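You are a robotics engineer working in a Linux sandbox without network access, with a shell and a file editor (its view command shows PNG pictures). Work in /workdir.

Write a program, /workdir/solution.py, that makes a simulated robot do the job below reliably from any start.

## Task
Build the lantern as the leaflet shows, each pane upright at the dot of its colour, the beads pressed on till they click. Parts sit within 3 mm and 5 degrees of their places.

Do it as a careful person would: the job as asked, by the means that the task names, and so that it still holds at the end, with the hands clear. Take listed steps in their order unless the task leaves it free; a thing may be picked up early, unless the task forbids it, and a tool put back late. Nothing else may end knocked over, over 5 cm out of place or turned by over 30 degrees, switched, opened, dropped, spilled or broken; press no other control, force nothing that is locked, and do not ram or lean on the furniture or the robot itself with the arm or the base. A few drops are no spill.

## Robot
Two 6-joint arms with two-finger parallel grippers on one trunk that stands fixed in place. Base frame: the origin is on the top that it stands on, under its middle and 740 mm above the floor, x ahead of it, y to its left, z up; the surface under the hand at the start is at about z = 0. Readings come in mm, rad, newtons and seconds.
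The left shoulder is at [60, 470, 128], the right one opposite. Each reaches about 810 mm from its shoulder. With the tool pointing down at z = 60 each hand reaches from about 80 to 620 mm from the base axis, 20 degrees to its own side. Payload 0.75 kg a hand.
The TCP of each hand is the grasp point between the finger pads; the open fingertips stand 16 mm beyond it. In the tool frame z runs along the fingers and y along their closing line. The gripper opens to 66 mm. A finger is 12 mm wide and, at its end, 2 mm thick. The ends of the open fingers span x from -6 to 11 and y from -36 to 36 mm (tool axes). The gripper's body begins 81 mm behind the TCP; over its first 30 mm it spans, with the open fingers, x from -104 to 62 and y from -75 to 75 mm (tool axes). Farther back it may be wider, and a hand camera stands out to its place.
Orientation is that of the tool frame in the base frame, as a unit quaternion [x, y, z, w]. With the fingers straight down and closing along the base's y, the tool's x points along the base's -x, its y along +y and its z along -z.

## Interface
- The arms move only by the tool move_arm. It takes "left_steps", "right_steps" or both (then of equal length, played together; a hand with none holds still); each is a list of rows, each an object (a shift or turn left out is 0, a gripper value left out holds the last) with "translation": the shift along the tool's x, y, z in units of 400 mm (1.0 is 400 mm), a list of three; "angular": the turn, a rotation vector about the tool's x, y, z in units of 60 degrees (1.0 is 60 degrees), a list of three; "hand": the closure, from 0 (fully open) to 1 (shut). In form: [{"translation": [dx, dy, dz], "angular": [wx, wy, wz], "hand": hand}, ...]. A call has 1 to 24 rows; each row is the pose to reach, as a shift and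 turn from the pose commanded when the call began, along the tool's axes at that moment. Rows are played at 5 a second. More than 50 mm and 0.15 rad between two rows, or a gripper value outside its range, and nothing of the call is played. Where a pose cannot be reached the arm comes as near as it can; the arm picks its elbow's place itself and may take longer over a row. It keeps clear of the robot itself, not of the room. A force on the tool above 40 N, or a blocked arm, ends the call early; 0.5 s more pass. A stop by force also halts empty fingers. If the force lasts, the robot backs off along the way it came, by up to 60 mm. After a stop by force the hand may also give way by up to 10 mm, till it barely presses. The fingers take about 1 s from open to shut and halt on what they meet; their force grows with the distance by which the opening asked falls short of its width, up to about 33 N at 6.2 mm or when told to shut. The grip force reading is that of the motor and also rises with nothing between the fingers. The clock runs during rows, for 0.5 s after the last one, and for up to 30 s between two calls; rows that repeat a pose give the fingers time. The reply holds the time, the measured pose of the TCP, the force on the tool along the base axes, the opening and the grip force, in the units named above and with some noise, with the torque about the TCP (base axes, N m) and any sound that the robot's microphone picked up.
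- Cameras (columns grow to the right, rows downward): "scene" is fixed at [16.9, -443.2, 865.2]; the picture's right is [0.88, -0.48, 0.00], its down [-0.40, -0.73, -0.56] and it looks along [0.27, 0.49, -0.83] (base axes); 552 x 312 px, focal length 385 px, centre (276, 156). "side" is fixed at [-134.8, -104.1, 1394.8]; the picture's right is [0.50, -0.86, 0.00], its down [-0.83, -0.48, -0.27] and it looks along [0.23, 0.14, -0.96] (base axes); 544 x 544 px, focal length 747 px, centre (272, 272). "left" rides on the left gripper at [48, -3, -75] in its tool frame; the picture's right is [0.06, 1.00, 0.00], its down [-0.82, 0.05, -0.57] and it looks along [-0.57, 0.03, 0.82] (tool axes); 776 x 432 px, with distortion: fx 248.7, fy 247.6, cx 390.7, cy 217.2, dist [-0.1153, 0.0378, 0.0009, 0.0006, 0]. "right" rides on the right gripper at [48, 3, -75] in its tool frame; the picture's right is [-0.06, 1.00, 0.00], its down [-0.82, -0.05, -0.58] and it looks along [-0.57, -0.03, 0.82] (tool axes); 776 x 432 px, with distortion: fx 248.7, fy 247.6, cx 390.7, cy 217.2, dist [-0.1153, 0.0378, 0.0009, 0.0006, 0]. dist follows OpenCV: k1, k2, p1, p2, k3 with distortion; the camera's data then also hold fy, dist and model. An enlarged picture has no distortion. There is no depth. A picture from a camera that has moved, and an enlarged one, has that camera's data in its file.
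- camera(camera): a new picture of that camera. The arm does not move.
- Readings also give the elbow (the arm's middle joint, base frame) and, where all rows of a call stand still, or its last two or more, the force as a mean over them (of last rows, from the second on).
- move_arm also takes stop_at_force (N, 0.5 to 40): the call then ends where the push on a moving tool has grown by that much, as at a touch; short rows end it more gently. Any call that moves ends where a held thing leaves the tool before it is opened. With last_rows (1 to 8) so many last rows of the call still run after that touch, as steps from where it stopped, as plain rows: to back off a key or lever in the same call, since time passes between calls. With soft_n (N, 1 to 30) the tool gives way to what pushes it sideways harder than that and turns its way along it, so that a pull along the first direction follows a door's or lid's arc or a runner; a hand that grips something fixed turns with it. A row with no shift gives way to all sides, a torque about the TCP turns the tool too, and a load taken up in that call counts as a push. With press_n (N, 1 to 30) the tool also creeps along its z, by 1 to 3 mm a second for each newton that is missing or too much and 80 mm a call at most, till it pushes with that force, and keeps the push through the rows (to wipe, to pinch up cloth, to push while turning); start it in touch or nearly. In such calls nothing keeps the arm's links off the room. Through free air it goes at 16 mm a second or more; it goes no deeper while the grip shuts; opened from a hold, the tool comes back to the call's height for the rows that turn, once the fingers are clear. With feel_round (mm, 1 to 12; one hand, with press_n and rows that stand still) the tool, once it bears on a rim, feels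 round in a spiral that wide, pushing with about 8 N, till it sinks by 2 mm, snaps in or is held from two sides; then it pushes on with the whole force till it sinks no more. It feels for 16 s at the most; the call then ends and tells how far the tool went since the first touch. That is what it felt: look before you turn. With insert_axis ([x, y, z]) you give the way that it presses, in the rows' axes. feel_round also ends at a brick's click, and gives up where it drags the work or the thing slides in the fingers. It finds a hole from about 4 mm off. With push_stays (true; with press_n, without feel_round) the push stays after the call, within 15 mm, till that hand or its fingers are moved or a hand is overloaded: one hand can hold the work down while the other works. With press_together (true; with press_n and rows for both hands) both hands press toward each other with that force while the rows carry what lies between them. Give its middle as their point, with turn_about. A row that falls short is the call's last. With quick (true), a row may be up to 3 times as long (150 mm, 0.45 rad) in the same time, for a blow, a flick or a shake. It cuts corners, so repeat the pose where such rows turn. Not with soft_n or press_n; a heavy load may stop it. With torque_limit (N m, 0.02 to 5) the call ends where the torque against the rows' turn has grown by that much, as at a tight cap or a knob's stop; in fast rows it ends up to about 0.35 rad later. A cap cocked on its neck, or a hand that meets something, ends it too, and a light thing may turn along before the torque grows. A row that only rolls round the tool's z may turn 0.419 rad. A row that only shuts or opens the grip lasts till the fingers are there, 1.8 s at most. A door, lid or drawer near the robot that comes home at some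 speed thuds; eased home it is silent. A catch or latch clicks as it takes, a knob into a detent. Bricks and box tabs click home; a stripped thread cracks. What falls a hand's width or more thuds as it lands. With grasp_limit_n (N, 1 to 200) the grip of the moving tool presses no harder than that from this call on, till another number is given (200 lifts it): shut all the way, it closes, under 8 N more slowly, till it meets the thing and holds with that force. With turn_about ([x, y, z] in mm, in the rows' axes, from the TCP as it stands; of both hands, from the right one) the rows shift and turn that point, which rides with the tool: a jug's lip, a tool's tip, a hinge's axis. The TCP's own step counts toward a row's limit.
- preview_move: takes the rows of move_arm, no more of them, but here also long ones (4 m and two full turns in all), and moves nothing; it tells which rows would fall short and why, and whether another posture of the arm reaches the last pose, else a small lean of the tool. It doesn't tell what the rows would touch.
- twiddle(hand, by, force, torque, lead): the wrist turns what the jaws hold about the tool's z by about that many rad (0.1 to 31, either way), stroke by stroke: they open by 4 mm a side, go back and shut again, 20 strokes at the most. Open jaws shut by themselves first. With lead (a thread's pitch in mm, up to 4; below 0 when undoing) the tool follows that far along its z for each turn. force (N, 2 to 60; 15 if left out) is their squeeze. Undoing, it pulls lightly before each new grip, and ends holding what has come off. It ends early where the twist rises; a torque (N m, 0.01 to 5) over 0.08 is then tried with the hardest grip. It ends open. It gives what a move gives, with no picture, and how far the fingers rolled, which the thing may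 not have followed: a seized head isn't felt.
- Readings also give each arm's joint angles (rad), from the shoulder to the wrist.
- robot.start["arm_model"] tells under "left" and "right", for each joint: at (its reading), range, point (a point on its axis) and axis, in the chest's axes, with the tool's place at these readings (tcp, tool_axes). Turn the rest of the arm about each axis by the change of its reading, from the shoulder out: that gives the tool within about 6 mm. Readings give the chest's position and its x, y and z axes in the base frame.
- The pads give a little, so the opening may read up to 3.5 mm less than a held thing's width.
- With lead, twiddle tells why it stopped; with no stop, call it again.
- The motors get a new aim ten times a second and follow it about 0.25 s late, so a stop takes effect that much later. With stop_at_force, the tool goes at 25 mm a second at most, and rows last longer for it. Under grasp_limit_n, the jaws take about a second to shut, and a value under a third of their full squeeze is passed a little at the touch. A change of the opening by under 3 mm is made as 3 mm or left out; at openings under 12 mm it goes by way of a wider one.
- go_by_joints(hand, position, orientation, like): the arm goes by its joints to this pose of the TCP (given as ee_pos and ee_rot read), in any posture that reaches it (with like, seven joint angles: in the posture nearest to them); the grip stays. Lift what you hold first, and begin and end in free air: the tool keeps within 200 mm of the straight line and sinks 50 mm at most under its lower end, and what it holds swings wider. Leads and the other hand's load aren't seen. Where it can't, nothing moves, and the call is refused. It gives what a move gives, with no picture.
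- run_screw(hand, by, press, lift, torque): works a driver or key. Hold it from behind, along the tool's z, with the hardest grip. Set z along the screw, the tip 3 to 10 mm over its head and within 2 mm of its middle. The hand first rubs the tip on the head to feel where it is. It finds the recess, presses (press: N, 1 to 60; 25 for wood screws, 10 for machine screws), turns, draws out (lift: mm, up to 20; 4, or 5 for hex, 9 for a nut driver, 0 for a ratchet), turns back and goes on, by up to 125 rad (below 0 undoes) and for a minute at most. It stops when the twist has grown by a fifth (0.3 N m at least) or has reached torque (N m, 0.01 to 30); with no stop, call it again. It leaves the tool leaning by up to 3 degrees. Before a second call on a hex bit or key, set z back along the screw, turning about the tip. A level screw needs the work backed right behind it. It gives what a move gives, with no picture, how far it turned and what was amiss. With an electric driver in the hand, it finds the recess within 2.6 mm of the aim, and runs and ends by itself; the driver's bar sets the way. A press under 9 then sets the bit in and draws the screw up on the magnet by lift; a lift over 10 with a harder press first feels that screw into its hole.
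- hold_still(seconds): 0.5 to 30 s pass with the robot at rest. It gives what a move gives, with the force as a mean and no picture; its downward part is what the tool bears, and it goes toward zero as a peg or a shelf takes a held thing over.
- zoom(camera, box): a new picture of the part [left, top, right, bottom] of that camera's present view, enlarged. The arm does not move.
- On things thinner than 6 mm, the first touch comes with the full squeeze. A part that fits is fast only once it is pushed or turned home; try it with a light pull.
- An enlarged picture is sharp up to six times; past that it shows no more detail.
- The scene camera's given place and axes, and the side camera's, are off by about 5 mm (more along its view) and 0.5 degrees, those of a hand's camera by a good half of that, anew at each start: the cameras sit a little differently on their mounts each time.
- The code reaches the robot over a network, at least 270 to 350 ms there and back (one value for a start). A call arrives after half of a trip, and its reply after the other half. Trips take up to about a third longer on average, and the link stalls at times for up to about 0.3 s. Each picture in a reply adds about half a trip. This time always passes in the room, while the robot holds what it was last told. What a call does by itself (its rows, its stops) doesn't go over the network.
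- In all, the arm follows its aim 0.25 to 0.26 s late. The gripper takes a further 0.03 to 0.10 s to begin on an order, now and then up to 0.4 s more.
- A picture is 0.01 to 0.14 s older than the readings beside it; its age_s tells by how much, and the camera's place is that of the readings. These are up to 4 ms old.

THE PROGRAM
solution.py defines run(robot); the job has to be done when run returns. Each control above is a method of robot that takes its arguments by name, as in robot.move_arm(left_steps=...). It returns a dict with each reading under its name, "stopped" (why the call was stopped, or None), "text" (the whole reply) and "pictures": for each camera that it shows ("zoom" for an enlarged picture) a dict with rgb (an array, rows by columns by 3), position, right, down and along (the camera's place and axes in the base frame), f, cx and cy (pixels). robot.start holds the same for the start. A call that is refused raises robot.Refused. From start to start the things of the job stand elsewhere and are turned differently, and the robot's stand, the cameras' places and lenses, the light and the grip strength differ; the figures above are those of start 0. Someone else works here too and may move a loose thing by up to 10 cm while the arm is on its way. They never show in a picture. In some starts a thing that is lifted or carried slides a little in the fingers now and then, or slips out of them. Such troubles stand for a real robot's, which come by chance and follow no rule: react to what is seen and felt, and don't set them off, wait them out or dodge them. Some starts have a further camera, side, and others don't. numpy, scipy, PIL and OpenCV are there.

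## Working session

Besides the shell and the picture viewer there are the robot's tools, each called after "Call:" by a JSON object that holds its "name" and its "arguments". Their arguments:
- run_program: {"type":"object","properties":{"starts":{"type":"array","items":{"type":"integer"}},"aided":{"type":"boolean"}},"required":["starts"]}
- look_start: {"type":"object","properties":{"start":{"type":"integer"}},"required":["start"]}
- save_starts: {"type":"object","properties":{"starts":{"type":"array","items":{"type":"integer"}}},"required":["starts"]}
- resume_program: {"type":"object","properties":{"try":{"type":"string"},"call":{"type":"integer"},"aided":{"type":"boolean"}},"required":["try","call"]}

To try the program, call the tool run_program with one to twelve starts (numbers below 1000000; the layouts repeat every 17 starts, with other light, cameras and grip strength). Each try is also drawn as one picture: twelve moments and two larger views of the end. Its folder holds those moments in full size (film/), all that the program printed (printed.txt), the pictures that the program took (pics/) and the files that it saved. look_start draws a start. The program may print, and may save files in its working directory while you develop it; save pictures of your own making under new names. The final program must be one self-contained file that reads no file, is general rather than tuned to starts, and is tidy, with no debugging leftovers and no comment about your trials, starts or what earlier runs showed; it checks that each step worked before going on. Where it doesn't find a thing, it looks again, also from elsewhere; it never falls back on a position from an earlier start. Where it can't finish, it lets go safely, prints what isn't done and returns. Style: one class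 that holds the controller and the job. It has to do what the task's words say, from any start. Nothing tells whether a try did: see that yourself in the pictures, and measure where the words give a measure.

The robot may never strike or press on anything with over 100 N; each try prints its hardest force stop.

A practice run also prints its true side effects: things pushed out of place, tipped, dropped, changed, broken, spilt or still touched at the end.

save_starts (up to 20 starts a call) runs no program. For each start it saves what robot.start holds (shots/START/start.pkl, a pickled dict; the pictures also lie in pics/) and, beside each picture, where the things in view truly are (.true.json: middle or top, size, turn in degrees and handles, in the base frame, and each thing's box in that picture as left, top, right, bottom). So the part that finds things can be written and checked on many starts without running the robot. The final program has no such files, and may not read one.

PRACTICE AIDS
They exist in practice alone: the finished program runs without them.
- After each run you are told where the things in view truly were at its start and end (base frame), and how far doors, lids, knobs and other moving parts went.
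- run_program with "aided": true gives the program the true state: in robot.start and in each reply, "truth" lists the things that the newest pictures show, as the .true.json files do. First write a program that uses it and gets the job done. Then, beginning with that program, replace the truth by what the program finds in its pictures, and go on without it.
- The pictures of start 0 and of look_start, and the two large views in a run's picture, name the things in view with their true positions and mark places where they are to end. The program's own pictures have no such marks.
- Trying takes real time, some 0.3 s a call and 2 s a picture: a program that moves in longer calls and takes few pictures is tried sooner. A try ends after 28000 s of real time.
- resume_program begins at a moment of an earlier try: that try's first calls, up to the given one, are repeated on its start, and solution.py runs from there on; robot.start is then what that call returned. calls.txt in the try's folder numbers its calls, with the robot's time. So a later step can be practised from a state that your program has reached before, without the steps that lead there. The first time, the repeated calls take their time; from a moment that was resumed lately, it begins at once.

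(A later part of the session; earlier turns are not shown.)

```bash
cd /workdir && cat src/b_shapes.py
```

```text
from a_head import *
#<<<

# ---------------------------------------------------------------- shapes

PITCH = 42.0        # from the base's middle to a row of rods
DECK = 20.0         # top of the base plate
POST_TOP = 110.0
ROOF_TOP = 116.0
ROD_TIP = 124.0
DOT_OUT = 52.5      # from the base's middle to a dot
SLOTS = (-75.0, -25.0, 25.0, 75.0)
PANE_COLOURS = ("green", "blue", "red", "yellow")
OPEN = 66.0         # between the open fingers
FINGERTIPS = np.array([(3.9, side * OPEN / 2, 16) for side in (-1, 1)])

# Hue and its play in degrees, then the ranges of saturation and of brightness (the table's is 1).
COLOURS = {
    "white": (45, 32, 0.045, 0.24, 0.95, 99.0),
    "paper": (45, 45, 0.025, 0.15, 0.85, 99.0),
    "cream": (44, 12, 0.10, 0.29, 0.45, 99.0),
    "ivory": (45, 25, 0.05, 0.29, 0.45, 99.0),
    "wood": (33, 6, 0.30, 0.68, 0.36, 99.0),
    "brown": (22, 9, 0.22, 0.66, 0.12, 1.00),
    "orange": (19, 9, 0.56, 9.0, 0.45, 99.0),
    "amber": (19, 10, 0.50, 9.0, 0.15, 99.0),
    "teal": (172, 16, 0.35, 9.0, 0.20, 99.0),
    "green": (118, 38, 0.20, 9.0, 0.20, 99.0),
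    "blue": (222, 28, 0.22, 9.0, 0.20, 99.0),
    "red": (3, 17, 0.40, 9.0, 0.35, 99.0),
    "yellow": (42, 9, 0.56, 9.0, 0.40, 99.0),
    "robot": (0, 360, 1e-6, 0.32, 0.001, 0.32),
    "finger": (0, 360, 1e-6, 0.45, 0.001, 0.60),
    "table": (0, 360, 1e-6, 0.14, 0.30, 2.20),
}


def circle(radius, z, at=(0, 0), count=32):
    angles = np.arange(count) * 2 * np.pi / count
    return np.c_[at[0] + radius * np.cos(angles), at[1] + radius * np.sin(angles), np.full(count, z)]


def oblong(half_x, half_y, z, at=(0, 0), corner=0.0):
    if not corner:
        return np.array([(at[0] + i * half_x, at[1] + j * half_y, z) for i, j in CORNERS], float)
    arcs = circle(corner, z, at, 12)[np.arange(4)[:, None] * 3 + np.arange(4) - 12]
    return np.vstack(arcs + oblong(half_x - corner, half_y - corner, 0)[:, None])


def box(half_x, half_y, bottom, top, at=(0, 0)):
    return np.array([(at[0] - half_x, at[1] - half_y, bottom), (at[0] + half_x, at[1] + half_y, top)], float)


def edges(start, end, face, other_face, outward, sharp):
    """Rows of: both ends, the normals of both faces, the way out of the colour, and whether the
    edge shows even where it is no outline."""
    parts = np.broadcast_arrays(start, end, face, other_face, outward)
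    return np.c_[np.concatenate(parts, axis=-1).reshape(-1, 15), np.full(parts[0].size // 3, sharp)]


def loft(rings, sharp_rings=(), sharp_sides=False, place=np.eye(4)):
    """The edges of a convex body through rings that are stacked along z."""
    rings = apply(place, np.array(rings))
    ahead = np.roll(rings, -1, axis=1)
    sides = unit(np.cross(ahead[1:] - rings[:-1], rings[1:] - ahead[:-1]))
    cap = np.broadcast_to(place[:3, 2], sides[:1].shape)
    faces = np.concatenate([-cap, sides, cap])
    behind = np.roll(sides, 1, axis=1)
    return np.vstack([edges(rings[:-1], rings[1:], sides, behind, sides + behind, sharp_sides)]
                     + [edges(rings[i], ahead[i], faces[i], faces[i + 1], faces[i] + faces[i + 1], i in sharp_rings)
                        for i in range(len(rings))])


def mark(ring, face=(0, 0, 1), filled=False):
    """A closed line on a face; filled, it is the outline of a patch of colour."""
    ahead = np.roll(ring, -1, axis=0)
    return edges(ring, ahead, face, face, unit(np.cross(ahead - ring, face)) * filled, True)


def slab(half_x, half_y, height, bevel):
    """A plate with rounded edges."""
    angles = np.linspace(0, QUARTER, 4)
    rims = [(bevel * (1 - np.cos(a)), bevel * (1 - np.sin(a))) for a in angles[::-1]]
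    rims += [(bevel * (1 - np.cos(a)), height - bevel * (1 - np.sin(a))) for a in angles]
    return loft([oblong(half_x - inset, half_y - inset, z, corner=bevel - inset + 0.1) for inset, z in rims])


def skin(boxes, spacing):
    """Points over the surfaces of boxes."""
    points = []
    for low, high in boxes:
        counts = np.ceil((high - low) / spacing).astype(int) + 1
        grid = np.array(list(itertools.product(*map(np.linspace, low, high, counts))))
        points.append(grid[np.any((grid == low) | (grid == high), axis=1)])
    return np.vstack(points)


def shape(lines, boxes, signs=(), symmetry=4, spacing=8.0):
    """lines: pairs of a colour and its edges. signs: what shows the thing from afar, as a weight,
    a colour and the points where that colour is (or, with a weight below 0, is not)."""
    return SimpleNamespace(edges=np.vstack([part for _, part in lines]),
                           colours=np.concatenate([[colour] * len(part) for colour, part in lines]),
                           boxes=np.array(boxes), cloud=skin(boxes, spacing), signs=signs, symmetry=symmetry)


@functools.cache
def base_shape():
    lines, boxes = [("white", slab(62, 62, DECK, 3.0))], [box(62, 62, 0, DECK), box(22, 22, DECK, DECK + 2.5)]
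    for at in np.array(CORNERS) * PITCH:
        rod = loft([oblong(half, half, z, at) for half, z in ((4, DECK), (4, 112), (2.7, 116))], (0,), True)
        tip = loft([circle(r, z, at, 16) for r, z in ((2.7, 116), (3, 121), (3, 123), (2, ROD_TIP))])
        lines += [("wood", rod), ("wood", tip)]
        boxes.append(box(4, 4, DECK, ROD_TIP, at))
    dots = circle(DOT_OUT, DECK, count=4)
    lines += [("dot", mark(circle(6, DECK, at, 24), filled=True)) for at in dots]
    signs = [(1.0, "white", oblong(56, 56, DECK, corner=12)), (-1.0, "white", oblong(80, 80, 10, corner=20)),
             (1.0, "dot", dots), (-1.0, "dot", circle(32, DECK, count=8)),
             (1.0, "wood", np.vstack([oblong(PITCH, PITCH, z) for z in (45, 100)]))]
    return shape(lines, boxes, signs)


@functools.cache
def post_shape():
    lines = [loft([oblong(12, 12, 0), oblong(12, 12, 90)], (0, 1), True)]
    sides, groove = turn(Z, np.arange(4) * QUARTER), np.array([(12, 2, 0), (12, 2, 90), (12, -2, 90), (12, -2, 0)])
    for z, face in ((0, -1), (90, 1)):
        lines.append(mark(oblong(4.3, 4.3, z), (0, 0, face)))
        lines += [mark(apply(side, oblong(2.5, 2, z, (9.5, 0))), (0, 0, face))[:3] for side in sides]
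    lines += [mark(apply(side, groove), side[:3, 0])[::2] for side in sides]
    signs = [(1.0, "brown", np.vstack([circle(5, z, count=4) for z in (10, 45, 80)])),
             (-0.7, "brown", np.vstack([circle(32, z, count=8) for z in (10, 80)])),
             (0.3, "table", circle(36, 0, count=8))]
    return shape([("brown", np.vstack(lines))], [box(12, 12, 0, 90)], signs)


@functools.cache
def fallen_post_shape():
    """What shows a post that lies on its side, along x."""
    signs = [(1.0, "brown", np.array([(x, y, 16) for x in (-36, -12, 12, 36) for y in (-4, 4)])),
             (-0.7, "brown", oblong(62, 30, 12, corner=25)), (0.3, "table", oblong(66, 36, 0, corner=25))]
    return SimpleNamespace(signs=signs, symmetry=2, boxes=np.array([box(45, 12, 0, 24)]))


@functools.cache
def roof_shape():
    holes = [mark(oblong(4.4, 4.4, 6, at)[::-1], filled=True) for at in np.array(CORNERS) * PITCH]
    lines = [("teal", np.vstack([loft([oblong(59, 59, 0), oblong(59, 59, 6)], (0, 1), True)] + holes)),
             ("white", loft([oblong(17, 17, 30), oblong(1, 1, 42)], (0,), True))]
    signs = [(1.0, "teal", oblong(52, 52, 6, corner=10)), (-1.0, "teal", oblong(74, 74, 6, corner=20))]
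    return shape(lines, [box(59, 59, 0, 6), box(17, 17, 6, 33), box(8, 8, 33, 42)], signs)


@functools.cache
def light_shape():
    lines = [("ivory", loft([circle(19, 0), circle(19, 15), circle(18, 16)])),
             ("wood", loft([circle(r, z, count=16) for r, z in ((3, 16), (4.8, 23), (0.6, 36))]))]
    signs = [(1.0, "cream", circle(12, 13, count=8)), (-1.0, "cream", circle(34, 8, count=12)),
             (0.3, "wood", circle(1, 25, count=1)), (0.5, "table", circle(36, 0, count=8))]
    return shape(lines, [box(19, 19, 0, 16), box(4.8, 4.8, 16, 36)], signs, symmetry=24)


@functools.cache
def bead_shape():
    lines = [("amber", loft([circle(r, z) for r, z in ((7, 0.3), (8.7, 3.3), (8.7, 14), (7.1, 17.6))], (3,)))]
    signs = [(1.0, "orange", circle(3, 9, count=4)), (-1.0, "orange", circle(20, 9, count=12)),
             (0.4, "table", circle(22, 0, count=8))]
    return shape(lines, [box(9, 9, 0, 18)], signs, symmetry=24, spacing=6.0)


@functools.cache
def pane_shape(colour):
    faces = [oblong(34.5, 44.5, z, corner=3.0) for z in (-1.5, 1.5)]
    lines = [(colour, loft(faces, (0, 1), place=shift(z=44.5) @ turn(X, QUARTER)))]
    return shape(lines, [box(34.5, 1.5, 0, 89)], symmetry=2, spacing=6.0)


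@functools.cache
def block_shape():
    between = np.array([(x, y, 18) for x in (-86, -50, 0, 50, 86) for y in (-30, 0, 30)])
    tops = np.array([(x, y, 80) for x in SLOTS for y in (-24, 24)])
    signs = [(1.0, "wood", between), (-1.0, "wood", oblong(110, 58, 10, corner=20)), (1.0, "dot", tops)]
    return shape([("wood", slab(92, 40, 22, 2.0))], [box(92, 40, 0, 22)], signs, symmetry=2)


@functools.cache
def leaflet_shape():
    """A sheet that leans back on its stand, with its frame at the middle of its lower edge."""
    lean = np.array([0, 140, 262]) / 297
    sheet = lambda across, up: np.array([(x, 0, 0) + s * lean for x in across for s in up])
    rim = sheet((210, -210), (0, 297))[[0, 1, 3, 2]]
    signs = [(1.0, "paper", sheet((-195, -100, 0, 100, 195), (12, 150, 285))),
             (-1.0, "paper", np.vstack([sheet((-235, 235), (12, 150, 285)), sheet((-150, 0, 150), (-25, 322))])),
             (0.3, "table", sheet((-180, -90, 0, 90, 180), (0,)) - (0, 30, 0))]
    steps = [box(210, 97 - 14 * i, 0, 53 * (i + 1), (0, 97 + 14 * i)) for i in range(5)]
    form = shape([("paper", mark(rim, np.cross((1, 0, 0), lean), filled=True))], steps, signs, symmetry=1, spacing=500)
    form.cloud = np.vstack([sheet(np.linspace(-210, 210, 22), np.linspace(0, 297, 16)), skin(steps[-1:], 40)])
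    return form


@functools.cache
def fingertips_shape():
    """The tapering ends of the open fingers, in the tool's frame."""
    lines, boxes = [], []
    for x, y, z in FINGERTIPS:
        back, tip = ((x, y + np.sign(y) * thick / 2) for thick in (13, 1))
        end = loft([oblong(9.2, 6.5, z - 24, back), oblong(4.9, 0.5, z, tip)])
        lines.append(("finger", np.delete(end, slice(4, 8), axis=0)))
        boxes.append(box(9.2, 6.5, z - 24, z, back))
    return shape(lines, boxes)


SHAPES = {"base": base_shape, "post": post_shape, "roof": roof_shape, "light": light_shape, "bead": bead_shape,
          "block": block_shape, "leaflet": leaflet_shape}
```

```bash
cd /workdir && sed -n 1,420p src/f_job.py
```

```text
from e_body import *
#<<<

# ---------------------------------------------------------------- the job

ROOM = 25.0         # kept round the arm and its load on the way
HOVER = 140.0       # the height of a part's foot when it is brought over the base
LIFT = 35.0         # how far a part goes straight up from the table
RELEASE = 14.0      # how far the fingers open to let a part go
FLAT = np.array([1, 1, 0, 0, 0, 1.0])                   # the play of a thing that stands on the table
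FINEST = 3.5        # pixels to a mm, at most, in an enlarged picture
VIEW_PLAY = np.array([1.0] * 3 + [0.3 * DEG] * 3)
PANE_PLAY = np.array([1.5, 1.5, 0, 0, 1.5 * DEG, 0])    # in its slot of the block
LYING = shift(z=12) @ turn(Y, QUARTER) @ shift(z=-45)   # a post on its side
STOCK = {"leaflet": 1, "block": 1, "roof": 1, "post": 4, "light": 1, "bead": 4}
# The share of a part's outline that must be found for the part to count as seen.
LEAST = {"light": 0.45, "post": 0.5, "pane": 0.5, "roof": 0.5, "bead": 0.25}
# The widths of the searches that are made for a part at each degree of doubt about where it is.
SEARCHES = {0.25: (0.5,), 1: (1, 0.4), 5: (3, 1, 0.4)}
# How high above its seat a part's foot comes free of what it slides on or into.
ENTRY = {"light": 5.0, "post": ROD_TIP - DECK, "pane": POST_TOP - DECK,
         "roof": ROD_TIP - POST_TOP, "bead": ROD_TIP - ROOF_TOP}
# How hard, in N, a part may be pushed before it has entered its seat.
TOUCH = {"light": 5, "post": 5, "pane": 5, "roof": 5, "bead": 10}
# How far above its seat a part may be let go.
LOOSE = {"light": 3.4, "post": 8.0, "pane": 8.0, "roof": 4.0, "bead": 4.0}


def play_of(length, angle):
    return np.array([length] * 3 + [angle * DEG] * 3)


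def new_thing(kind, form, local, parent=None):
    return SimpleNamespace(kind=kind, hold=kind, shape=form, local=local, parent=parent, rest=np.eye(4),
                           colour=None, seated=False, likeness=1.0, misses=0)


def corners(thing, tools=None):
    boxes = thing.shape.boxes
    return apply(pose_of(thing, tools), skin([(boxes[:, 0].min(axis=0), boxes[:, 1].max(axis=0))], 999))


class Lantern:
    """Drives both arms, keeps track of the parts and puts them together."""

    def __init__(self, robot):
        self.robot, self.reply = robot, robot.start
        self.lenses = {name: robot.start["pictures"][name] for name in HANDS + ("scene",)}
        self.balance = {name: table_grey(lens) for name, lens in self.lenses.items()}
        self.nominal = {hand: nominal_arm(robot.start, hand) for hand in HANDS}
        for hand, arm in self.nominal.items():
            arm.camera = inv(self.reading(hand)) @ camera_pose(self.lenses[hand])
        self.arms = {hand: corrected_arm(self.nominal[hand], 0 * ERROR_PLAY) for hand in HANDS}
        self.drives = {hand: SimpleNamespace() for hand in HANDS}
        for hand in HANDS:
            self.lose_aim(hand)
        self.fixtures = np.vstack([MAST] + [FOOT + (*arm.root[:2, 3], 0) for arm in self.nominal.values()])
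        self.fixture_cloud = skin(self.fixtures, 14)
        self.floor = 260.0      # nothing goes lower till the table has been looked over
        self.scene, self.base, self.dots, self.table, self.eases = [], None, {}, None, {}
        self.snaps, self.troubles = 0, (RuntimeError, ValueError, robot.Refused)
        self.barred = {hand: [] for hand in HANDS}      # postures that an arm has failed at
        self.duds = []                                  # spots where a close look found nothing
        self.rng = np.random.default_rng(0)

    # ------------------------------------------------------------ readings

    def call(self, control, **arguments):
        """Uses one of the robot's controls, and counts the beads that are heard to snap on or pop off."""
        reply = getattr(self.robot, control)(**arguments)
        heard = " ".join(re.findall("heard:.*", reply["text"]))
        self.snaps += len(re.findall("snap|click", heard)) - heard.count("pop")
        return reply

    def reading(self, hand):
        pose = shift(*self.reply[hand + "_ee_pos"])
        pose[:3, :3] = Rotation.from_quat(self.reply[hand + "_ee_rot"]).as_matrix()
        return pose

    def angles(self, hand):
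        return arm_angles(self.nominal[hand], self.reading(hand)) + self.arms[hand].offsets

    def tool(self, hand):
        return tool_pose(self.arms[hand], self.angles(hand))

    def tools(self):
        return {hand: self.tool(hand) for hand in HANDS}

    def gap(self, hand):
        return self.reply[hand + "_finger_gap"]

    def load(self, hand):
        return next((thing for thing in self.scene if thing.parent == hand), None)

    # ------------------------------------------------------------ moving

    def lose_aim(self, hand):
        """Goes on from the reading, where the pose that the robot aims at isn't known."""
        vars(self.drives[hand]).update(aim=self.reading(hand), goal=self.angles(hand), lead=-sag(self.angles(hand)),
                                       slack=np.zeros(6), known=False)

    def correct(self, hand, by):
        """Takes an arm's angles to be by so much larger than they were thought to be."""
        self.arms[hand].offsets = self.arms[hand].offsets + by
        self.drives[hand].goal = self.drives[hand].goal + by

    def renew_aim(self, hand):
        """Gives the robot a known pose to aim at."""
        drive = self.drives[hand]
        angles = self.angles(hand)
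        pose = tool_pose(self.nominal[hand], angles + sag(angles) - self.arms[hand].offsets)
        try:
            self.reply = self.call("go_by_joints", hand=hand, position=pose[:3, 3].tolist(),
                                   orientation=Rotation.from_matrix(pose[:3, :3]).as_quat().tolist(),
                                   like=self.reply[hand + "_joint angles"])
        except self.robot.Refused:
            return
        self.lose_aim(hand)
        if not self.reply["stopped"]:
            drive.aim, drive.known, drive.lead = pose, True, np.zeros(6)

    def play(self, hand, path, gap=None, push=0.0, **limits):
        """Sends an arm through these angles, each a little ahead for friction, and by push. Returns
        whether it went all the way."""
        drive, aims = self.drives[hand], [self.drives[hand].aim]
        if not np.isfinite(path).all():
            raise RuntimeError("a pose is out of reach")
        for angles in path:
            drive.slack = np.clip(drive.slack + 6 * (angles - drive.goal), -FRICTION, FRICTION)
            drive.goal = angles
            ahead = angles + sag(angles) + drive.lead + drive.slack + push
            aims.extend(between(aims[-1], tool_pose(self.nominal[hand], ahead - self.arms[hand].offsets), 48, 340))
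        closure = {} if gap is None else {"hand": 1 - gap / OPEN}
        for first in range(1, len(aims), 24):
            moves = [untwist(inv(drive.aim) @ aim) for aim in aims[first:first + 24]]
            rows = [{"translation": (move[:3] / 400).tolist(), "angular": (move[3:] / (60 * DEG)).tolist(), **closure}
                    for move in moves]
            self.reply = self.call("move_arm", **{hand + "_steps": rows}, **limits)
            drive.aim = aims[first + len(rows) - 1]
            if "out of reach" in self.reply["text"]:
                self.barred[hand].append(drive.goal)
            if "out of reach" in self.reply["text"] or self.reply["stopped"]:
                self.lose_aim(hand)
                return False
        return True

    def set_gap(self, hand, gap):
        self.play(hand, [self.drives[hand].goal] * 2, gap)

    def shut_on(self, hand, thing):
        """Shuts the fingers as hard as a thing bears. Returns whether they hold it."""
        self.play(hand, [self.drives[hand].goal] * 2, 0, grasp_limit_n=GRIPS[thing.hold].squeeze)
        return self.holds(hand, thing)

    def slide(self, hand, pose, step=8.0, push=0.0):
        """Moves the tool in a straight line, by so many mm a row."""
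        arm = self.arms[hand]
        poses = between(tool_pose(arm, self.drives[hand].goal), pose, step)
        path = arm_angles(arm, np.concatenate([poses, poses[-1:]]))
        if np.abs(np.diff(np.vstack([self.drives[hand].goal, path]), axis=0)).max() > 0.5:
            raise RuntimeError("the wrist is at its end")
        return self.play(hand, path, push=push)

    def make_up(self, hand, pose, share=0.8):
        """Makes up, in later moves, for a share of what the tool is short of a pose. Returns that."""
        drive, short = self.drives[hand], np.clip(arm_angles(self.arms[hand], pose) - self.angles(hand), -0.02, 0.02)
        drive.lead = np.clip(drive.lead + share * np.nan_to_num(short), -0.04, 0.04)
        return short

    def settle(self, hand, pose, within, tries):
        """Moves the tool to a pose nearby, and makes up for what it falls short till the pads are
        within so many mm. Returns whether nothing held it back."""
        drive, going = self.drives[hand], self.slide(hand, pose)
        for fade in 0.8 ** np.arange(tries):
            if not going or np.abs(apply(self.tool(hand) - pose, (0, 0, PAD))).max() < within:
                break
            drive.slack = np.clip(drive.slack + 4 * self.make_up(hand, pose, 0.7 * fade) * fade, -FRICTION, FRICTION)
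            going = self.play(hand, [drive.goal] * 2)
        return going and np.abs(apply(self.tool(hand) - pose, (0, 0, PAD))).max() < within + 3

    def travel(self, hand, goal, gap=None):
        """Takes an arm to a posture by a free way. The fingers narrow to gap before, or widen to it after."""
        drive = self.drives[hand]
        if not np.isfinite(goal).all():
            raise RuntimeError("a pose is out of reach")
        if gap is not None and gap < self.gap(hand) - 3:
            self.set_gap(hand, gap)
        self.correct(hand, self.arms[hand].usual - self.arms[hand].offsets)
        if not drive.known and self.clearance(hand, self.angles(hand)[None])[0] > 12:
            self.renew_aim(hand)
        for stop in self.route(hand, goal):
            drive.lead = drive.lead * (not drive.known)
            speed = 0.75 if self.load(hand) else 1.0
            poses = tool_pose(self.arms[hand], np.linspace(drive.goal, stop, 9))
            steps = np.array([untwist(move) for move in inv(poses[:-1]) @ poses[1:]])
            shifted, turned = np.linalg.norm(steps.reshape(-1, 2, 3), axis=2).max(axis=0)
            count = int(8 * max(shifted / 36, turned / 0.11) / speed) + 1
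            parts = np.r_[np.arange(1, count + 1) / count, 1][:, None]
            if not self.play(hand, drive.goal + parts * (stop - drive.goal)):
                raise RuntimeError(f"the {hand} arm was stopped on its way")
            if span(self.angles(hand), stop) > 30:
                self.lose_aim(hand)
                self.barred[hand].append(stop)
                raise RuntimeError(f"the {hand} arm didn't get where it was sent")
        if gap is not None and gap > self.gap(hand) + 3:
            self.set_gap(hand, gap)

    def park(self, hand):
        x, y = self.arms[hand].root[:2, 3]
        goal = arm_angles(self.arms[hand], shift(x + 230, y, 350) @ turn(Y, np.pi))
        if span(self.angles(hand), goal) > 30:
            self.travel(hand, goal)

    # ------------------------------------------------------------ keeping clear

    def arm_points(self, hand, angles, gap=None):
        """Points over an arm and its gripper: as it is, with its load, or empty and open by gap."""
        frames, load = arm_frames(self.arms[hand], angles), self.load(hand)
        parts = list(zip(frames, link_points(round(self.gap(hand) if gap is None else gap))))
        if load and gap is None:
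            parts.append((frames[2] @ load.local, load.shape.cloud))
        return np.concatenate([apply(pose, points) for pose, points in parts], axis=-2)

    def obstacles(self, hand, ignore=None, other_arm=True):
        """Search trees of the things and of the other arm, each with the extra room that it needs."""
        things = [t for t in self.scene if t.parent not in HANDS and t is not ignore]
        clouds = [(np.vstack([self.fixture_cloud] + [apply(pose_of(t), t.shape.cloud) for t in things]), 0.0)]
        if other_arm:
            clouds.append((self.arm_points(OTHER[hand], self.angles(OTHER[hand])), 25.0))
        return [(cKDTree(cloud), extra) for cloud, extra in clouds]

    def clearance(self, hand, angles, gap=None, obstacles=None):
        """How near an arm comes to anything in each of these postures, up to a little over ROOM."""
        points, back = self.arm_points(hand, angles, gap), inv(tool_pose(self.arms[hand], angles))
        links = sum(len(part) for part in link_points(0)[:2])
        room = np.minimum(points[:, links:, 2].min(axis=1) - self.floor, ROOM + 10)
        for tree, extra in obstacles or self.obstacles(hand):
            distances, numbers = tree.query(points, distance_upper_bound=ROOM + 10 + extra)
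            nearest = np.take_along_axis(numbers, np.argpartition(distances, 50)[:, :50], axis=1) % tree.n
            inner = box_distance(apply(back, tree.data[nearest]), gripper_boxes(self.gap(hand) if gap is None else gap))
            room = np.minimum(room, np.minimum(distances.min(axis=1), inner) - extra)
        return room

    def allowed(self, hand, angles, spare):
        """Which postures have this much comfort and lie away from those that the arm has failed at."""
        fine = comfort(self.arms[hand], angles) > spare
        for barred in self.barred[hand]:
            fine &= span(angles, barred) > 45
        return fine

    def route(self, hand, goal, room=ROOM):
        """The stops of a short way to a posture that leaves this much room, or else a little less."""
        arm, obstacles = self.arms[hand], self.obstacles(hand)
        ends = np.array([self.drives[hand].goal, goal])
        at_ends = self.clearance(hand, ends, obstacles=obstacles)

        def free(a, b):
            way = np.linspace(a, b, int(span(a, b) / 22) + 3)[1:-1]
            need = np.minimum((at_ends - 2 + room / 200 * span(way[:, None], ends)).min(axis=1), room)
            return all(np.all(self.clearance(hand, way[i::3], obstacles=obstacles) > need[i::3])
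                       for i in range(min(3, len(way))))

        if free(*ends):
            return ends[1:]
        poses = tool_pose(arm, ends)
        near = [arm_angles(arm, moved) for far in (60, 130, 220)
                for moved in (shift(z=far) @ poses, poses @ shift(z=-far))]
        near += [ends + (0, rise, 0, 0, 0, 0) for rise in (0.15, 0.3, 0.5)]
        mixed = ends[0] + self.rng.uniform(0, 1, (60, 6)) * (ends[1] - ends[0])
        mixed += self.rng.normal((0, 0.35, 0, 0, 0, 0), 0.25, (60, 6))
        stops = np.vstack(near + [mixed])
        stops = stops[self.allowed(hand, stops, 0)]
        stops = np.vstack([ends, stops[self.clearance(hand, stops, obstacles=obstacles) > room]])
        lengths, tried = span(stops[:, None], stops) + 120, set()
        lengths[0, 1] = lengths[1, 0] = np.inf
        for _ in range(150):
            before, way = dijkstra(lengths, indices=1, return_predecessors=True)[1], [0]
            while way[-1] not in (1, -9999):
                way.append(before[way[-1]])
            if way[-1] != 1:
                break
            for leg in zip(way, way[1:]):
                if leg not in tried and not free(*stops[list(leg)]):
                    lengths[leg] = lengths[leg[::-1]] = np.inf
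                    break
                tried.add(leg)
            else:
                return stops[way[1:]]
        if room > 10:
            return self.route(hand, goal, 0.6 * room)
        self.barred[hand].append(goal)
        raise RuntimeError(f"the {hand} arm finds no free way")

    # ------------------------------------------------------------ looking

    def snap(self, camera, points=None):
        """An enlarged picture round these points, or of the whole view, with the arms' readings."""
        lens = self.lenses[camera]
        size = np.array(lens["rgb"].shape[1::-1])
        low, high = 0 * size, size
        if points is not None:
            pose = self.tool(camera) @ self.arms[camera].camera if camera in HANDS else camera_pose(lens)
            eye = SimpleNamespace(pose=pose, focal=lens["f"], centre=(lens["cx"], lens["cy"]))
            pixels = project(eye, points).clip(0, size)
            least = max(1 / 6, lens["f"] / FINEST / np.linalg.norm(points.mean(axis=0) - pose[:3, 3]))
            half = size * np.clip(np.max((np.ptp(pixels, axis=0) * 1.1 + 8) / size), min(least, 1), 1) / 2
            middle = np.clip((pixels.min(axis=0) + pixels.max(axis=0)) / 2, half, size - half)
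            low, high = middle - half, middle + half
        part = np.r_[low, high].clip(0, np.tile(size, 2))
        picture = self.call("zoom", camera=camera, box=part.tolist())["pictures"]["zoom"]
        read = {hand: self.reading(hand) for hand in HANDS}
        if camera in HANDS:
            read[camera][:3, :3] = (camera_pose(picture) @ inv(self.nominal[camera].camera))[:3, :3]
        return SimpleNamespace(camera=camera, picture=picture, gaps={hand: self.gap(hand) for hand in HANDS},
                               angles={hand: arm_angles(self.nominal[hand], read[hand]) for hand in HANDS})

    def view(self, shot):
        """A picture placed by what is now known of the arms."""
        view = make_view(shot.picture, self.balance[shot.camera], shot.camera)
        view.robot = [(np.eye(4), self.fixtures)]
        for hand, arm in self.arms.items():
            solids = arm_solids(arm, shot.angles[hand] + arm.offsets, shot.gaps[hand])
            view.tools[hand] = solids[2][0]
            if hand == shot.camera:
                view.pose, solids = view.tools[hand] @ arm.camera, [(view.tools[hand], solids[2][1][:-1])]
            view.robot += solids
        return view

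    def look(self, camera, points=None):
        return self.view(self.snap(camera, points))

    def viewpoints(self, hand, points, elevations, distances, rolls, aside=22, pans=(0,), ignore=None):
        """Postures from which a hand's camera looks at some points, with the directions of sight and the
        share of the points that nothing hides. The tool is rolled, panned and tilted aside from each."""
        arm, middle = self.arms[hand], points.mean(axis=0)
        grid = np.meshgrid(np.arange(0, 360, 15) * DEG, np.array(elevations) * DEG, distances)
        bearing, elevation, distance = map(np.ravel, grid)
        eyes = shift(*middle) @ turn(Z, bearing) @ turn(Y, QUARTER + elevation) @ shift(z=-distance)
        turns = np.array([turn(Z, roll * DEG) @ turn(X, pan * DEG) for roll in rolls for pan in pans])
        poses = eyes[:, None] @ turns @ turn(Y, aside * DEG) @ shift(*-arm.camera[:3, 3])
        angles = arm_angles(arm, poses)
        fine = self.allowed(hand, angles, 0.1) & (poses[..., 2, 3] > self.floor + ROOM) & (poses[..., 0, 3] > 0)
        tools, other = self.tools(), OTHER[hand]
        solids = [(np.eye(4), self.fixtures)] + arm_solids(self.arms[other], self.angles(other), self.gap(other))
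        solids += [(pose_of(t, tools), t.shape.boxes) for t in self.scene if t is not ignore]
        shown = np.zeros(len(eyes))
        for i in np.flatnonzero(fine.any(axis=1)):
            shown[i] = 1 - np.any([hidden(points, eyes[i, :3, 3], *solid, own=True) for solid in solids], axis=0).mean()
        rows = np.nonzero(fine)[0]
        return angles[fine], eyes[rows, :3, 2], shown[rows]

    def best_free(self, hand, angles, merits):
        """The number of the best of these postures that is free."""
        obstacles = self.obstacles(hand)
        order = np.argsort(span(angles, self.angles(hand)) / 5000 - merits)
        for first in range(0, len(order), 20):
            few = order[first:first + 20]
            few = few[self.clearance(hand, angles[few], None if self.load(hand) else OPEN, obstacles) > ROOM]
            if len(few):
                return few[0]
        raise RuntimeError(f"the {hand} camera finds no place to look from")

    def go_best(self, hand, angles, merits, tries=3):
        """Takes an arm to the best of these postures that it can get to, and returns the number of that."""
        best = self.best_free(hand, angles, merits)
        try:
            self.travel(hand, angles[best], None if self.load(hand) else OPEN)
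        except RuntimeError:
            if tries == 1 or self.reply["stopped"]:
                raise
            return self.go_best(hand, angles, merits - 9 * (span(angles, angles[best]) < 120), tries - 1)
        return best

    def locate(self, thing, views, play, least=0.3):
        """Fits a thing to some views. If it isn't there, it stays as it was and False is returned."""
        before, scene = thing.local, [t for t in self.scene if t is not thing] + [thing]
        gain, shares = fit(views, loose(thing, play), scene, (1, 0.33))
        if len(views) > 1:
            shares = refine(views, [loose(thing, play / 3)] + [loose(view, VIEW_PLAY) for view in views], scene)
        share, count = shares[id(thing)]
        if gain < 0.2 or share < least or count < 15:
            thing.local = before
        return thing.local is not before

    # ------------------------------------------------------------ getting to know the table

    def look_over(self, hand, wide=0.0):
        """Pictures of a hand's side of the table from high above."""
        side, shots = np.sign(self.arms[hand].root[1, 3]), []
        for x, y in ((400, 420), (145, 220), (380, 30)):
            points = oblong(60, 60, 0, np.array([x, side * y]) + self.rng.uniform(-wide, wide, 2))
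            angles, sights, shown = self.viewpoints(hand, points, (50, 65, 80), (470, 540), range(-180, 180, 30), 12)
            with contextlib.suppress(RuntimeError):
                self.go_best(hand, angles, shown - sights[:, 2] + self.rng.uniform(0, wide / 300, len(shown)))
            shots.append(self.snap(hand))
        self.park(hand)
        return shots

    def find_base(self, shots):
        """The base's rough pose, from the picture that shows it best."""
        found = []
        for view in map(self.view, shots):
            base = new_thing("base", base_shape(), next(likely_places([view], base_shape(), {}, [])))
            gain, shares = fit([view], loose(base, FLAT * play_of(10, 7)), [base], (1, 0.4))
            share, count = shares[id(base)]
            found.append((gain * share * min(count, 100), base))
        return max(found, key=lambda pair: pair[0])[1]

    def look_at_base(self, hand, shots):
        """Close pictures of the base from several sides. Two of the whole view are added to shots."""
        points = corners(self.base)
        angles, _, shown = self.viewpoints(hand, points, (30, 42, 55, 70, 82), (300, 380, 480, 600, 720),
                                           range(-160, 180, 40), 15, (-35, 0, 35), self.base)
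        far = np.linalg.norm(tool_pose(self.arms[hand], angles)[:, :3, 3] - points.mean(axis=0), axis=1)
        visited, close = [np.full(6, 9.0)], []
        for count in range(8):
            novelty = np.linalg.norm((angles[:, None] - visited) * (3, 1.5, 1.5, 1, 1, 0.4), axis=2).min(axis=1)
            best = self.go_best(hand, angles, np.minimum(novelty, 2) + 3 * shown - far / 600)
            visited.append(angles[best])
            close.append(self.snap(hand, points + (0.1 + far[best] / 1200) * (points - points.mean(axis=0))))
```

```bash
cd /workdir && sed -n 420,800p src/f_job.py
```

```text
            close.append(self.snap(hand, points + (0.1 + far[best] / 1200) * (points - points.mean(axis=0))))
            if count % 4 == 0:
                shots.append(self.snap(hand))
        self.park(hand)
        return close

    def sight_base(self, shot, play):
        """A picture's view, moved within a play till it shows the base where that stands; or None."""
        view, scene = self.view(shot), [self.base]
        view.robot = []
        for scale in (1, np.array([1, 1, 1, 0.3, 0.3, 0.5])):
            seek([view], loose(view, play * scale), scene, things=scene)
        return view if refine([view], [loose(view, play_of(12, 6))], scene, scene)[id(self.base)][0] > 0.55 else None

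    def sight_fingers(self, shots):
        """Where each hand's camera sees its open fingertips, from its pictures of the whole view."""
        tips, seen = new_thing("fingertips", fingertips_shape(), np.eye(4)), {}
        for hand in HANDS:
            pictures = [shot.picture for shot in shots if shot.camera == hand]
            view = make_view(pictures[0], self.balance[hand])
            view.rgb, view.pose = np.uint8(np.median([p["rgb"] for p in pictures], axis=0)), self.nominal[hand].camera
            if fit([view], loose(view, play_of(3, 0.4)), [tips], (1, 0.5), [tips])[1][id(tips)][0] > 0.75:
                seen[hand] = apply(inv(view.pose), FINGERTIPS)
        return seen

    def adopt(self, errors):
        for hand in HANDS:
            self.drives[hand].goal = self.drives[hand].goal + errors[hand][:6] - self.arms[hand].offsets
            self.arms[hand] = corrected_arm(self.nominal[hand], errors[hand])

    def calibrate(self, close, fingertips):
        """Finds out from close pictures of the base how it and the arms truly stand, and the colours
        of its dots. Returns whether that worked."""
        for play in (play_of(8, 3.2), play_of(4, 1), play_of(3, 0.7)):
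            pairs = [(shot, view) for shot in close if (view := self.sight_base(shot, play))]
            if min(sum(shot.camera == hand for shot, _ in pairs) for hand in HANDS) < 4:
                self.adopt(dict.fromkeys(HANDS, 0 * ERROR_PLAY))
                return False
            dots = apply(self.base.local, circle(DOT_OUT, DECK, count=4))
            sightings = [(shot.camera, shot.angles[shot.camera], inv(view.pose) @ self.base.local)
                         for shot, view in pairs]
            errors, self.base.local, _ = solve_errors(self.nominal, sightings, fingertips, self.base.local)
            self.adopt(errors)
        colours = np.array([sum(sample(colour_map(view, colour), project(view, dots)[None])[0] for _, view in pairs)
                            for colour in PANE_COLOURS])
        sides = max(itertools.permutations(range(4)), key=lambda order: colours[range(4), order].sum())
        self.dots = dict(zip(PANE_COLOURS, sides))
        return True

    def try_out(self, kind, pose, views):
        """A thing fitted to the views from a rough pose, with how much it looks like its kind."""
        thing = new_thing(kind, SHAPES[kind](), pose)
        play = FLAT * play_of(4 + thing.shape.boxes[0, 1, 0] / 20, 8 if thing.shape.symmetry < 24 else 0)
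        gain, shares = fit(views, loose(thing, play), self.scene + [thing], (1, 0.5))
        share, points = shares[id(thing)]
        thing.likeness = gain * share * points / (points + 40)
        return thing

    def find(self, kind, count, views, known):
        """Adds to the scene what looks like this kind of thing, till that many clearly do."""
        found = []
        for pose in itertools.islice(likely_places(views, SHAPES[kind](), known, self.scene), 2 * count + 3):
            starts = [pose @ turn(Z, angle * DEG) for angle in ((0, 30, 60) if kind == "post" else (0,))]
            thing = max((self.try_out(kind, start, views) for start in starts), key=lambda t: t.likeness)
            apart = min(np.linalg.norm((pose_of(t) - thing.local)[:2, 3]) for t in self.scene if t.parent not in HANDS)
            if thing.likeness > 0.08 and apart > 17:
                thing.likeness *= 0.3 ** sum(np.linalg.norm(dud - thing.local[:2, 3]) < 25 for dud in self.duds)
                self.scene.append(thing)
                found.append(thing)
            if sum(t.likeness > 0.22 for t in found) >= count:
                break
        return found

    def find_fallen(self, views, known):
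        """Adds the posts that clearly lie on their sides, each with that end as its top which is
        easier to take. Returns how many there are."""
        grips = grip_poses("post")[0]
        for count, pose in enumerate(likely_places(views, fallen_post_shape(), known, self.scene)):
            post = self.try_out("post", pose @ LYING, views)
            if post.likeness < 0.36:
                return count
            ends = [post.local, post.local @ shift(z=90) @ turn(X, np.pi)]
            costs = [min(self.table_costs(hand, post, end, grips).min() for hand in HANDS) for end in ends]
            post.rest, post.local = LYING, ends[np.argmin(costs)]
            self.scene.append(post)

    def find_panes(self, block, colours, views):
        """Adds the panes of these colours that stand in the block."""
        fits = {}
        for colour, slot in itertools.product(colours, SLOTS):
            pane = new_thing("pane", pane_shape(colour), shift(slot, 0, 6) @ turn(Z, QUARTER), block)
            pane.colour, pane.likeness = colour, seek(views, loose(pane, PANE_PLAY), [block, pane])
            fits[colour, slot] = pane
        choices = [[fits[pair] for pair in zip(colours, slots)]
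                   for slots in itertools.permutations(SLOTS, len(colours))]
        best = max(choices, key=lambda panes: sum(pane.likeness for pane in panes))
        self.scene += [pane for pane in best if pane.likeness > 0.12]

    def take_stock(self, views):
        """Finds what stands on the table. Returns whether all parts are there."""
        self.scene = [t for t in self.scene if rides_on(t, self.base) or t.parent in HANDS]
        taken, known = [t.colour or t.kind for t in self.scene], {}
        for kind, count in STOCK.items():
            count -= taken.count(kind)
            if count > 0 and kind == "post":
                count -= self.find_fallen(views, known)
            if count > 0:
                found = self.find(kind, count, views, known)
                if kind == "block" and found:
                    colours = [colour for colour in PANE_COLOURS if colour not in taken]
                    self.find_panes(max(found, key=lambda t: t.likeness), colours, views)
        names = [t.colour or t.kind for t in self.scene]
        return all(names.count(name) >= STOCK.get(name, 1) for name in PANE_COLOURS + ("roof", "post", "light", "bead"))

    def follow_base(self, views):
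        """Finds the base again, with what is on it, wherever it has got to."""
        base, built = self.base, [t for t in self.scene if rides_on(t, self.base)]
        signs = [(weight / (2 if t.kind == "post" else 1), colour, apply(inv(base.local) @ pose_of(t), points))
                 for t in built for weight, colour, points in t.shape.signs if weight > 0 or t.kind in ("base", "roof")]
        places = likely_places(views, SimpleNamespace(signs=signs, symmetry=4, boxes=base.shape.boxes), {}, [])
        before, found = base.local, []
        for base.local in [before] + list(itertools.islice(places, 3)):
            found.append((fit(views, loose(base, FLAT * play_of(8, 6)), built, (1, 0.35))[0], base.local))
        poses = max(found, key=lambda pair: pair[0])[1] @ turn(Z, np.arange(4) * QUARTER)
        dots = circle(DOT_OUT, DECK, count=4)
        merits = [0.1 * np.trace(inv(before) @ pose)
                  + sum(sample(colour_map(view, colour), project(view, apply(pose, dots[[side]]))[None]).item() / 255
                        for view in views for colour, side in self.dots.items()) for pose in poses]
        base.local = poses[np.argmax(merits)]

    def look_round(self, wide):
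        """Pictures of the whole table."""
        for hand in HANDS:
            self.park(hand)
        return [self.snap("scene")] + [shot for hand in HANDS for shot in self.look_over(hand, wide)]

    def settle_views(self, shots):
        """The views of some pictures. The fixed camera's is the first, and is set right by the base."""
        views = [self.view(shot) for shot in shots]
        seek(views[:1], loose(views[0], play_of(6, 0.5)), self.scene, things=[self.base])
        return views

    def look_again(self):
        """Finds everything anew, from other places each time, till no part is missing."""
        shots = []
        for wide in (30, 70, 110):
            shots = self.look_round(wide) + shots[1:7]
            self.follow_base([self.view(shot) for shot in shots[1:]])
            if self.take_stock(self.settle_views(shots)):
                return

    def survey(self):
        """Gets to know the arms and the table."""
        for hand in HANDS:
            self.play(hand, np.linspace(self.angles(hand), self.angles(hand) + (0, 0.3, 0, 0, 0, 0), 8))
        for wide in (0, 60, 120):
            shots = self.look_round(wide)
            self.base = self.find_base(shots)
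            self.scene = [self.base]
            close = [shot for hand in HANDS for shot in self.look_at_base(hand, shots)]
            if self.calibrate(close, self.sight_fingers(shots)):
                break
        else:
            raise RuntimeError("the base wasn't seen well enough")
        if not self.take_stock(self.settle_views(shots)):
            self.look_again()
        self.floor = 0.0
        self.table = np.float32([pose_of(t)[:2, 3] for t in self.scene if t.likeness > 0.22]
                                + [arm.root[:2, 3] for arm in self.arms.values()])

    # ------------------------------------------------------------ choosing grips

    def hold_costs(self, hand, thing, pose, grips, rise, gap, wanted=True):
        """What it costs a hand to hold a thing at a pose, for each way round and each grip. It is
        infinite where the hand can't move in along its fingers or carry the thing up by rise. A
        single grip is one that is made already, and needs less to spare."""
        tools = pose @ ways_round(thing.kind)[:, None] @ grips
        angles = arm_angles(self.arms[hand], np.stack([tools, tools @ shift(z=-BACK), shift(z=rise) @ tools]))
        spare, margin = comfort(self.arms[hand], angles).min(axis=0), 1.0 if len(grips) > 1 else 0.1
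        smooth = np.abs(angles - angles[0]).max(axis=(0, 3)) < 1
        fine = self.allowed(hand, angles, 0.04 * margin).all(axis=0) & smooth & wanted
        costs = np.full(fine.shape, np.inf)
        if fine.any():
            obstacles = self.obstacles(hand, thing, other_arm=False)
            room = np.min([self.clearance(hand, stage[fine], gap, obstacles) for stage in angles[:2]], axis=0)
            strain = 0.12 / np.maximum(spare[fine], 0.04) + np.abs(angles[0, fine, 3]) / 4
            costs[fine] = np.where(room > 2 * margin, (7 / np.maximum(room, 3)) ** 2 + strain, np.inf)
        return costs

    def seat_costs(self, hand, thing, seat, grips, wanted=True):
        """The costs of holding a thing at its seat, and of the other hand being too near to watch."""
        pose = shift(z=LOOSE[thing.kind] * (0.5 if len(grips) > 1 else 1)) @ self.base.local @ seat
        cramped = np.linalg.norm((self.base.local - self.arms[OTHER[hand]].root)[:2, 3]) < 330
        gap = GRIPS[thing.hold].width + RELEASE
        return 14 * cramped + self.hold_costs(hand, thing, pose, grips, HOVER - pose[2, 3], gap, wanted)

    def rise(self, thing):
        """How far a thing must go straight up to come free."""
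        return HOVER - thing.local[2, 3] if thing.parent is self.base else LIFT

    def table_costs(self, hand, thing, pose, grips, wanted=True):
        return self.hold_costs(hand, thing, pose, grips, self.rise(thing), GRIPS[thing.hold].opening, wanted)

    def free_spots(self, thing):
        """Poses on the table with room for a thing, those that suit both arms best first. They are
        raised by what the fingers that hold the thing stand out below it."""
        spots = np.array(list(itertools.product(range(60, 460, 20), range(-300, 301, 20))), float)
        spots = spots[[cv2.pointPolygonTest(cv2.convexHull(self.table), spot, False) >= 0 for spot in spots]]
        cloud = self.obstacles(HANDS[0], thing, other_arm=False)[0][0].data
        radius = np.linalg.norm(apply(thing.rest, thing.shape.cloud)[:, :2], axis=1).max()
        room = cKDTree(cloud[cloud[:, 2] < 150, :2]).query(spots)[0] - radius
        angles = range(0, 360, 60) if thing.rest[Z, Z] < 0.5 else (0, 25, -25) if thing.shape.symmetry < 24 else (0,)
        far = np.max([np.linalg.norm(spots - arm.root[:2, 3], axis=1) for arm in self.arms.values()], axis=0)
        merits, z = np.where(room > 14, np.minimum(room, 70) - far / 2.5, -np.inf), 0.0
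        if thing.parent in HANDS:
            z = max(0.0, 1.5 - apply(thing.rest @ inv(thing.local), link_points(0)[2])[:, 2].min())
        while np.isfinite(merits.max()):
            spot = spots[merits.argmax()]
            merits[np.linalg.norm(spots - spot, axis=1) < 45] = -np.inf
            yield from shift(*spot, z) @ turn(Z, np.array(angles) * DEG) @ thing.rest

    def relays(self, hand, thing, grips, costs, ends):
        """Ways to go on by setting a thing down, for either hand to take it anew."""
        new_grips = grip_poses(thing.hold)[0]
        for spot in itertools.islice(self.free_spots(thing), 24):
            put = costs + self.table_costs(hand, thing, spot, grips, np.isfinite(costs)).min(axis=0)
            if np.isfinite(put.min()):
                on = min((self.table_costs(taker, thing, spot, new_grips, np.isfinite(end)) + end).min()
                         for taker, end in ends.items())
                if np.isfinite(on):
                    yield SimpleNamespace(cost=put.min() + on + 6, grip=put.argmin(), spot=spot, taking=None)

    def handovers(self, hand, thing, grips, costs, ends):
        """Ways to go on by passing a pane to the other hand in the air, to and fro if need be."""
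        taker, gap, spots, takings = OTHER[hand], GRIPS["pane"].opening, passing_spots(), pane_takings()
        self.eases = self.eases or {h: np.array([passing_ease(self.arms[h], t) for t in takings]) for h in HANDS}
        meet = {h: (self.eases[h][:len(takings) // 2] > 0.1) @ (self.eases[OTHER[h]] > 0.1).T for h in HANDS}
        later = {h: np.where(meet[h], 10 + usual_passing_costs(), np.inf) for h in HANDS}
        for _ in range(4):
            ends = {h: np.minimum(ends[h], (later[h] + np.tile(ends[OTHER[h]], 2)).min(axis=1)) for h in HANDS}
        if len(grips) == 1:
            passes, eases = passing_costs(grips), [passing_ease(self.arms[hand], grips[0])]
        else:
            passes, eases = later[hand] - 10, self.eases[hand]
        sums = costs[:, None] + passes + np.tile(ends[taker], 2)
        for pair in np.argsort(sums, axis=None)[:np.isfinite(sums).sum()]:
            give, take = np.unravel_index(pair, sums.shape)
            ease = np.minimum(eases[give], self.eases[taker][take])
            for i in np.argsort(-ease)[:min(6, np.sum(ease > 0.04))]:
                angles = {h: grip_angles(self.arms[h], spots[i], grip)
                          for h, grip in ((hand, grips[give]), (taker, takings[take]))}
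                room = min(self.clearance(h, a, gap, self.obstacles(h, thing, other_arm=False)).min()
                           for h, a in angles.items())
                if room > ROOM and all(self.allowed(h, a, 0).all() for h, a in angles.items()):
                    cost = sums[give, take] + 0.3 / ease[i]
                    yield SimpleNamespace(cost=cost, grip=give, spot=spots[i], taking=takings[take])
                    break

    def way_on(self, hand, thing, grips, costs, seat):
        """Which of these grips, at these costs so far, gets a thing to its seat best. The answer
        holds the spot where the thing changes grip on its way, if it must."""
        direct = costs + self.seat_costs(hand, thing, seat, grips, np.isfinite(costs)).min(axis=0)
        ways = [SimpleNamespace(cost=direct.min() + 30 * (thing.misses > 1), grip=direct.argmin(), spot=None)]
        if ways[0].cost > 12 and np.isfinite(costs.min()):
            new_grips, extras = grip_poses(thing.hold)
            ends = {taker: extras + self.seat_costs(taker, thing, seat, new_grips).min(axis=0) for taker in HANDS}
            changes = self.handovers if thing.kind == "pane" else self.relays
            ways += itertools.islice(changes(hand, thing, grips, costs, ends), 4)
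        return min(ways, key=lambda way: way.cost)

    def choose(self, things, seat):
        """The thing, the hand and the grip to begin with."""
        grips, extras = grip_poses(things[0].hold)
        ends = {hand: self.seat_costs(hand, things[0], seat, grips).min(axis=0) for hand in HANDS}
        starts = [(thing, hand, extras + self.table_costs(hand, thing, pose_of(thing), grips))
                  for thing in things for hand in HANDS]
        starts.sort(key=lambda start: min((start[2] + ends[start[1]]).min(), start[2].min() + 12))
        for thing, hand, costs in starts:
            way = self.way_on(hand, thing, grips, costs.min(axis=0), seat)
            if np.isfinite(way.cost):
                return thing, hand, ways_round(thing.kind)[costs[:, way.grip].argmin()] @ grips[way.grip]
        if things[0].hold == "light":
            things[0].hold = "flame"
            return self.choose(things[:1], seat)
        raise RuntimeError(f"no hand can bring a {things[0].kind} to its place")

    def steps(self):
        """What goes where on the base, in the leaflet's order."""
        rods = np.array(CORNERS) * PITCH
        steps = [("light", None, shift(z=DECK))] + [("post", None, shift(*rod, DECK)) for rod in rods]
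        steps += [("pane", colour, turn(Z, self.dots[colour] * QUARTER) @ shift(PITCH, 0, DECK) @ turn(Z, QUARTER))
                  for colour in PANE_COLOURS]
        steps += [("roof", None, shift(z=POST_TOP))] + [("bead", None, shift(*rod, ROOF_TOP)) for rod in rods]
        return [SimpleNamespace(kind=kind, colour=colour, seat=seat, thing=None, hand=None)
                for kind, colour, seat in steps]

    # ------------------------------------------------------------ taking and setting down

    def go_to(self, hand, pose, gap=None):
        self.travel(hand, arm_angles(self.arms[hand], pose), gap)

    def holds(self, hand, thing):
        return 0.4 * GRIPS[thing.hold].width < self.gap(hand) < GRIPS[thing.hold].width + 3

    def close_on(self, hand, thing, grip):
        """Moves in along the fingers and shuts them on a thing."""
        pose = pose_of(thing, self.tools())
        there = self.settle(hand, pose @ grip @ shift(z=-28), 2.5, 4) and self.settle(hand, pose @ grip, 1.2, 6)
        if not (there and self.shut_on(hand, thing)):
            self.set_gap(hand, GRIPS[thing.hold].opening)
            self.slide(hand, self.tool(hand) @ shift(z=-BACK))
            raise RuntimeError(f"the fingers missed the {thing.kind}")
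        thing.parent, thing.local, thing.misses = hand, inv(self.tool(hand)) @ pose, 0
        thing.local[1, 3] = 0.0
        thing.gripped = thing.local

    def take(self, hand, thing, grip):
        """Picks a thing up from the table, the block or the base."""
        self.park(OTHER[hand])
        self.go_to(hand, pose_of(thing) @ grip @ shift(z=-BACK), GRIPS[thing.hold].opening)
        stand, rise = thing.parent or thing, self.rise(thing)
        views = [self.look(hand, np.vstack([corners(stand), corners(thing)]) + self.rng.normal(0, 8, (16, 3)))]
        if stand is self.base:
            found = self.measure(thing, views, (1, 5))
        else:
            stand.local = shift(z=-corners(stand)[:, 2].min()) @ stand.local
            found = self.locate(stand, views, np.array([3, 3, 0.6, 0, 0, 5 * DEG * (stand.shape.symmetry < 24)]))
            if stand is not thing:
                found = any(self.locate(thing, views, PANE_PLAY * (wide, 0.3, 0, 0, wide, 0)) for wide in (1, 2.5))
        if not found:
            self.duds.append(pose_of(thing)[:2, 3])
            raise RuntimeError(f"the {thing.kind} isn't where it was")
        self.close_on(hand, thing, grip)
        self.slide(hand, shift(z=rise) @ self.tool(hand))

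    def let_go(self, hand, parent):
        """Opens the fingers a little and draws them back. The load then rides on parent."""
        thing, tool = self.load(hand), self.tool(hand)
        thing.local = (inv(pose_of(parent)) if parent else np.eye(4)) @ tool @ thing.local
        thing.parent = parent
        self.set_gap(hand, GRIPS[thing.hold].width + RELEASE)
        self.slide(hand, tool @ shift(z=-BACK))

    def watch(self, hand, thing, points, along=None):
        """Views of a thing and of these points: from a hand's own camera, and from the other hand's
        in two directions. That one then stays, looking across the first one's line of sight, and
        along a line if one is given."""
        watcher, outer = OTHER[hand], corners(thing, self.tools())
        shown = np.vstack([points, outer] + [outer + part * (outer.mean(axis=0) - outer) for part in (0.35, 0.65)])
        elevations = (8, 16, 24) if thing.kind == "bead" else (20, 30, 42)
        angles, sights, share = self.viewpoints(watcher, shown, elevations, (260, 340, 430, 520), range(-60, 61, 30))
        if len(angles) < 40 or thing.misses > 2:
            angles, sights, share = self.viewpoints(watcher, shown, (*elevations, 54), (200, 260, 340, 460),
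                                                    range(-160, 180, 40))
        far = np.linalg.norm(tool_pose(self.arms[watcher], angles)[:, :3, 3] - shown.mean(axis=0), axis=1)
        merits, level = 3 * share - far / 1500 + self.rng.uniform(0, 0.4 * thing.misses, len(far)), unit(sights[:, :2])
        crossing = 1.2 * np.abs(level[:, None, 0] * level[:, 1] - level[:, None, 1] * level[:, 0])
        crossing -= sights @ sights.T > np.cos(12 * DEG)
        own = unit(outer.mean(axis=0) - (self.tool(hand) @ self.arms[hand].camera)[:3, 3])
        extras = 2 * np.minimum(np.linalg.norm(np.cross(sights, own), axis=1), 0.7)
        if along is None:
            extras += 0.7 * (merits + crossing).max(axis=1, initial=0)
        else:
            extras += 1.5 * np.minimum(np.abs(level @ along[:2]), 0.93)
        first = self.go_best(watcher, angles, merits + crossing[self.best_free(watcher, angles, merits + extras)])
        views = [self.look(watcher, shown)]
        self.go_best(watcher, angles, merits + extras + crossing[first])
        return views + [self.look(watcher, shown), self.look(hand, shown)]

    def fit_part(self, thing, views, doubt):
        """Fits a part, the hand that holds it and the base to some views. The more doubt, the farther
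        the part may be from where it was put or gripped. Changes nothing, but returns the share of
        the part's outline that was found, the poses of all things and what the arm's angles are off."""
        hand, scene, before = thing.parent, self.scene, [t.local for t in self.scene]
        views = [SimpleNamespace(**{**vars(view), "tools": dict(view.tools)}) for view in views]
        own = [view for view in views if view.camera == hand]
        base, part, wrists = loose(self.base, FLAT * play_of(2, 1.5)), loose(thing, play_of(2, 1.5) * doubt), []
        eyes = [loose(view, VIEW_PLAY) for view in views if view.camera != hand]
        if own:
            arm = self.arms[hand]
            angles = arm_angles(arm, own[0].tools[hand])
```

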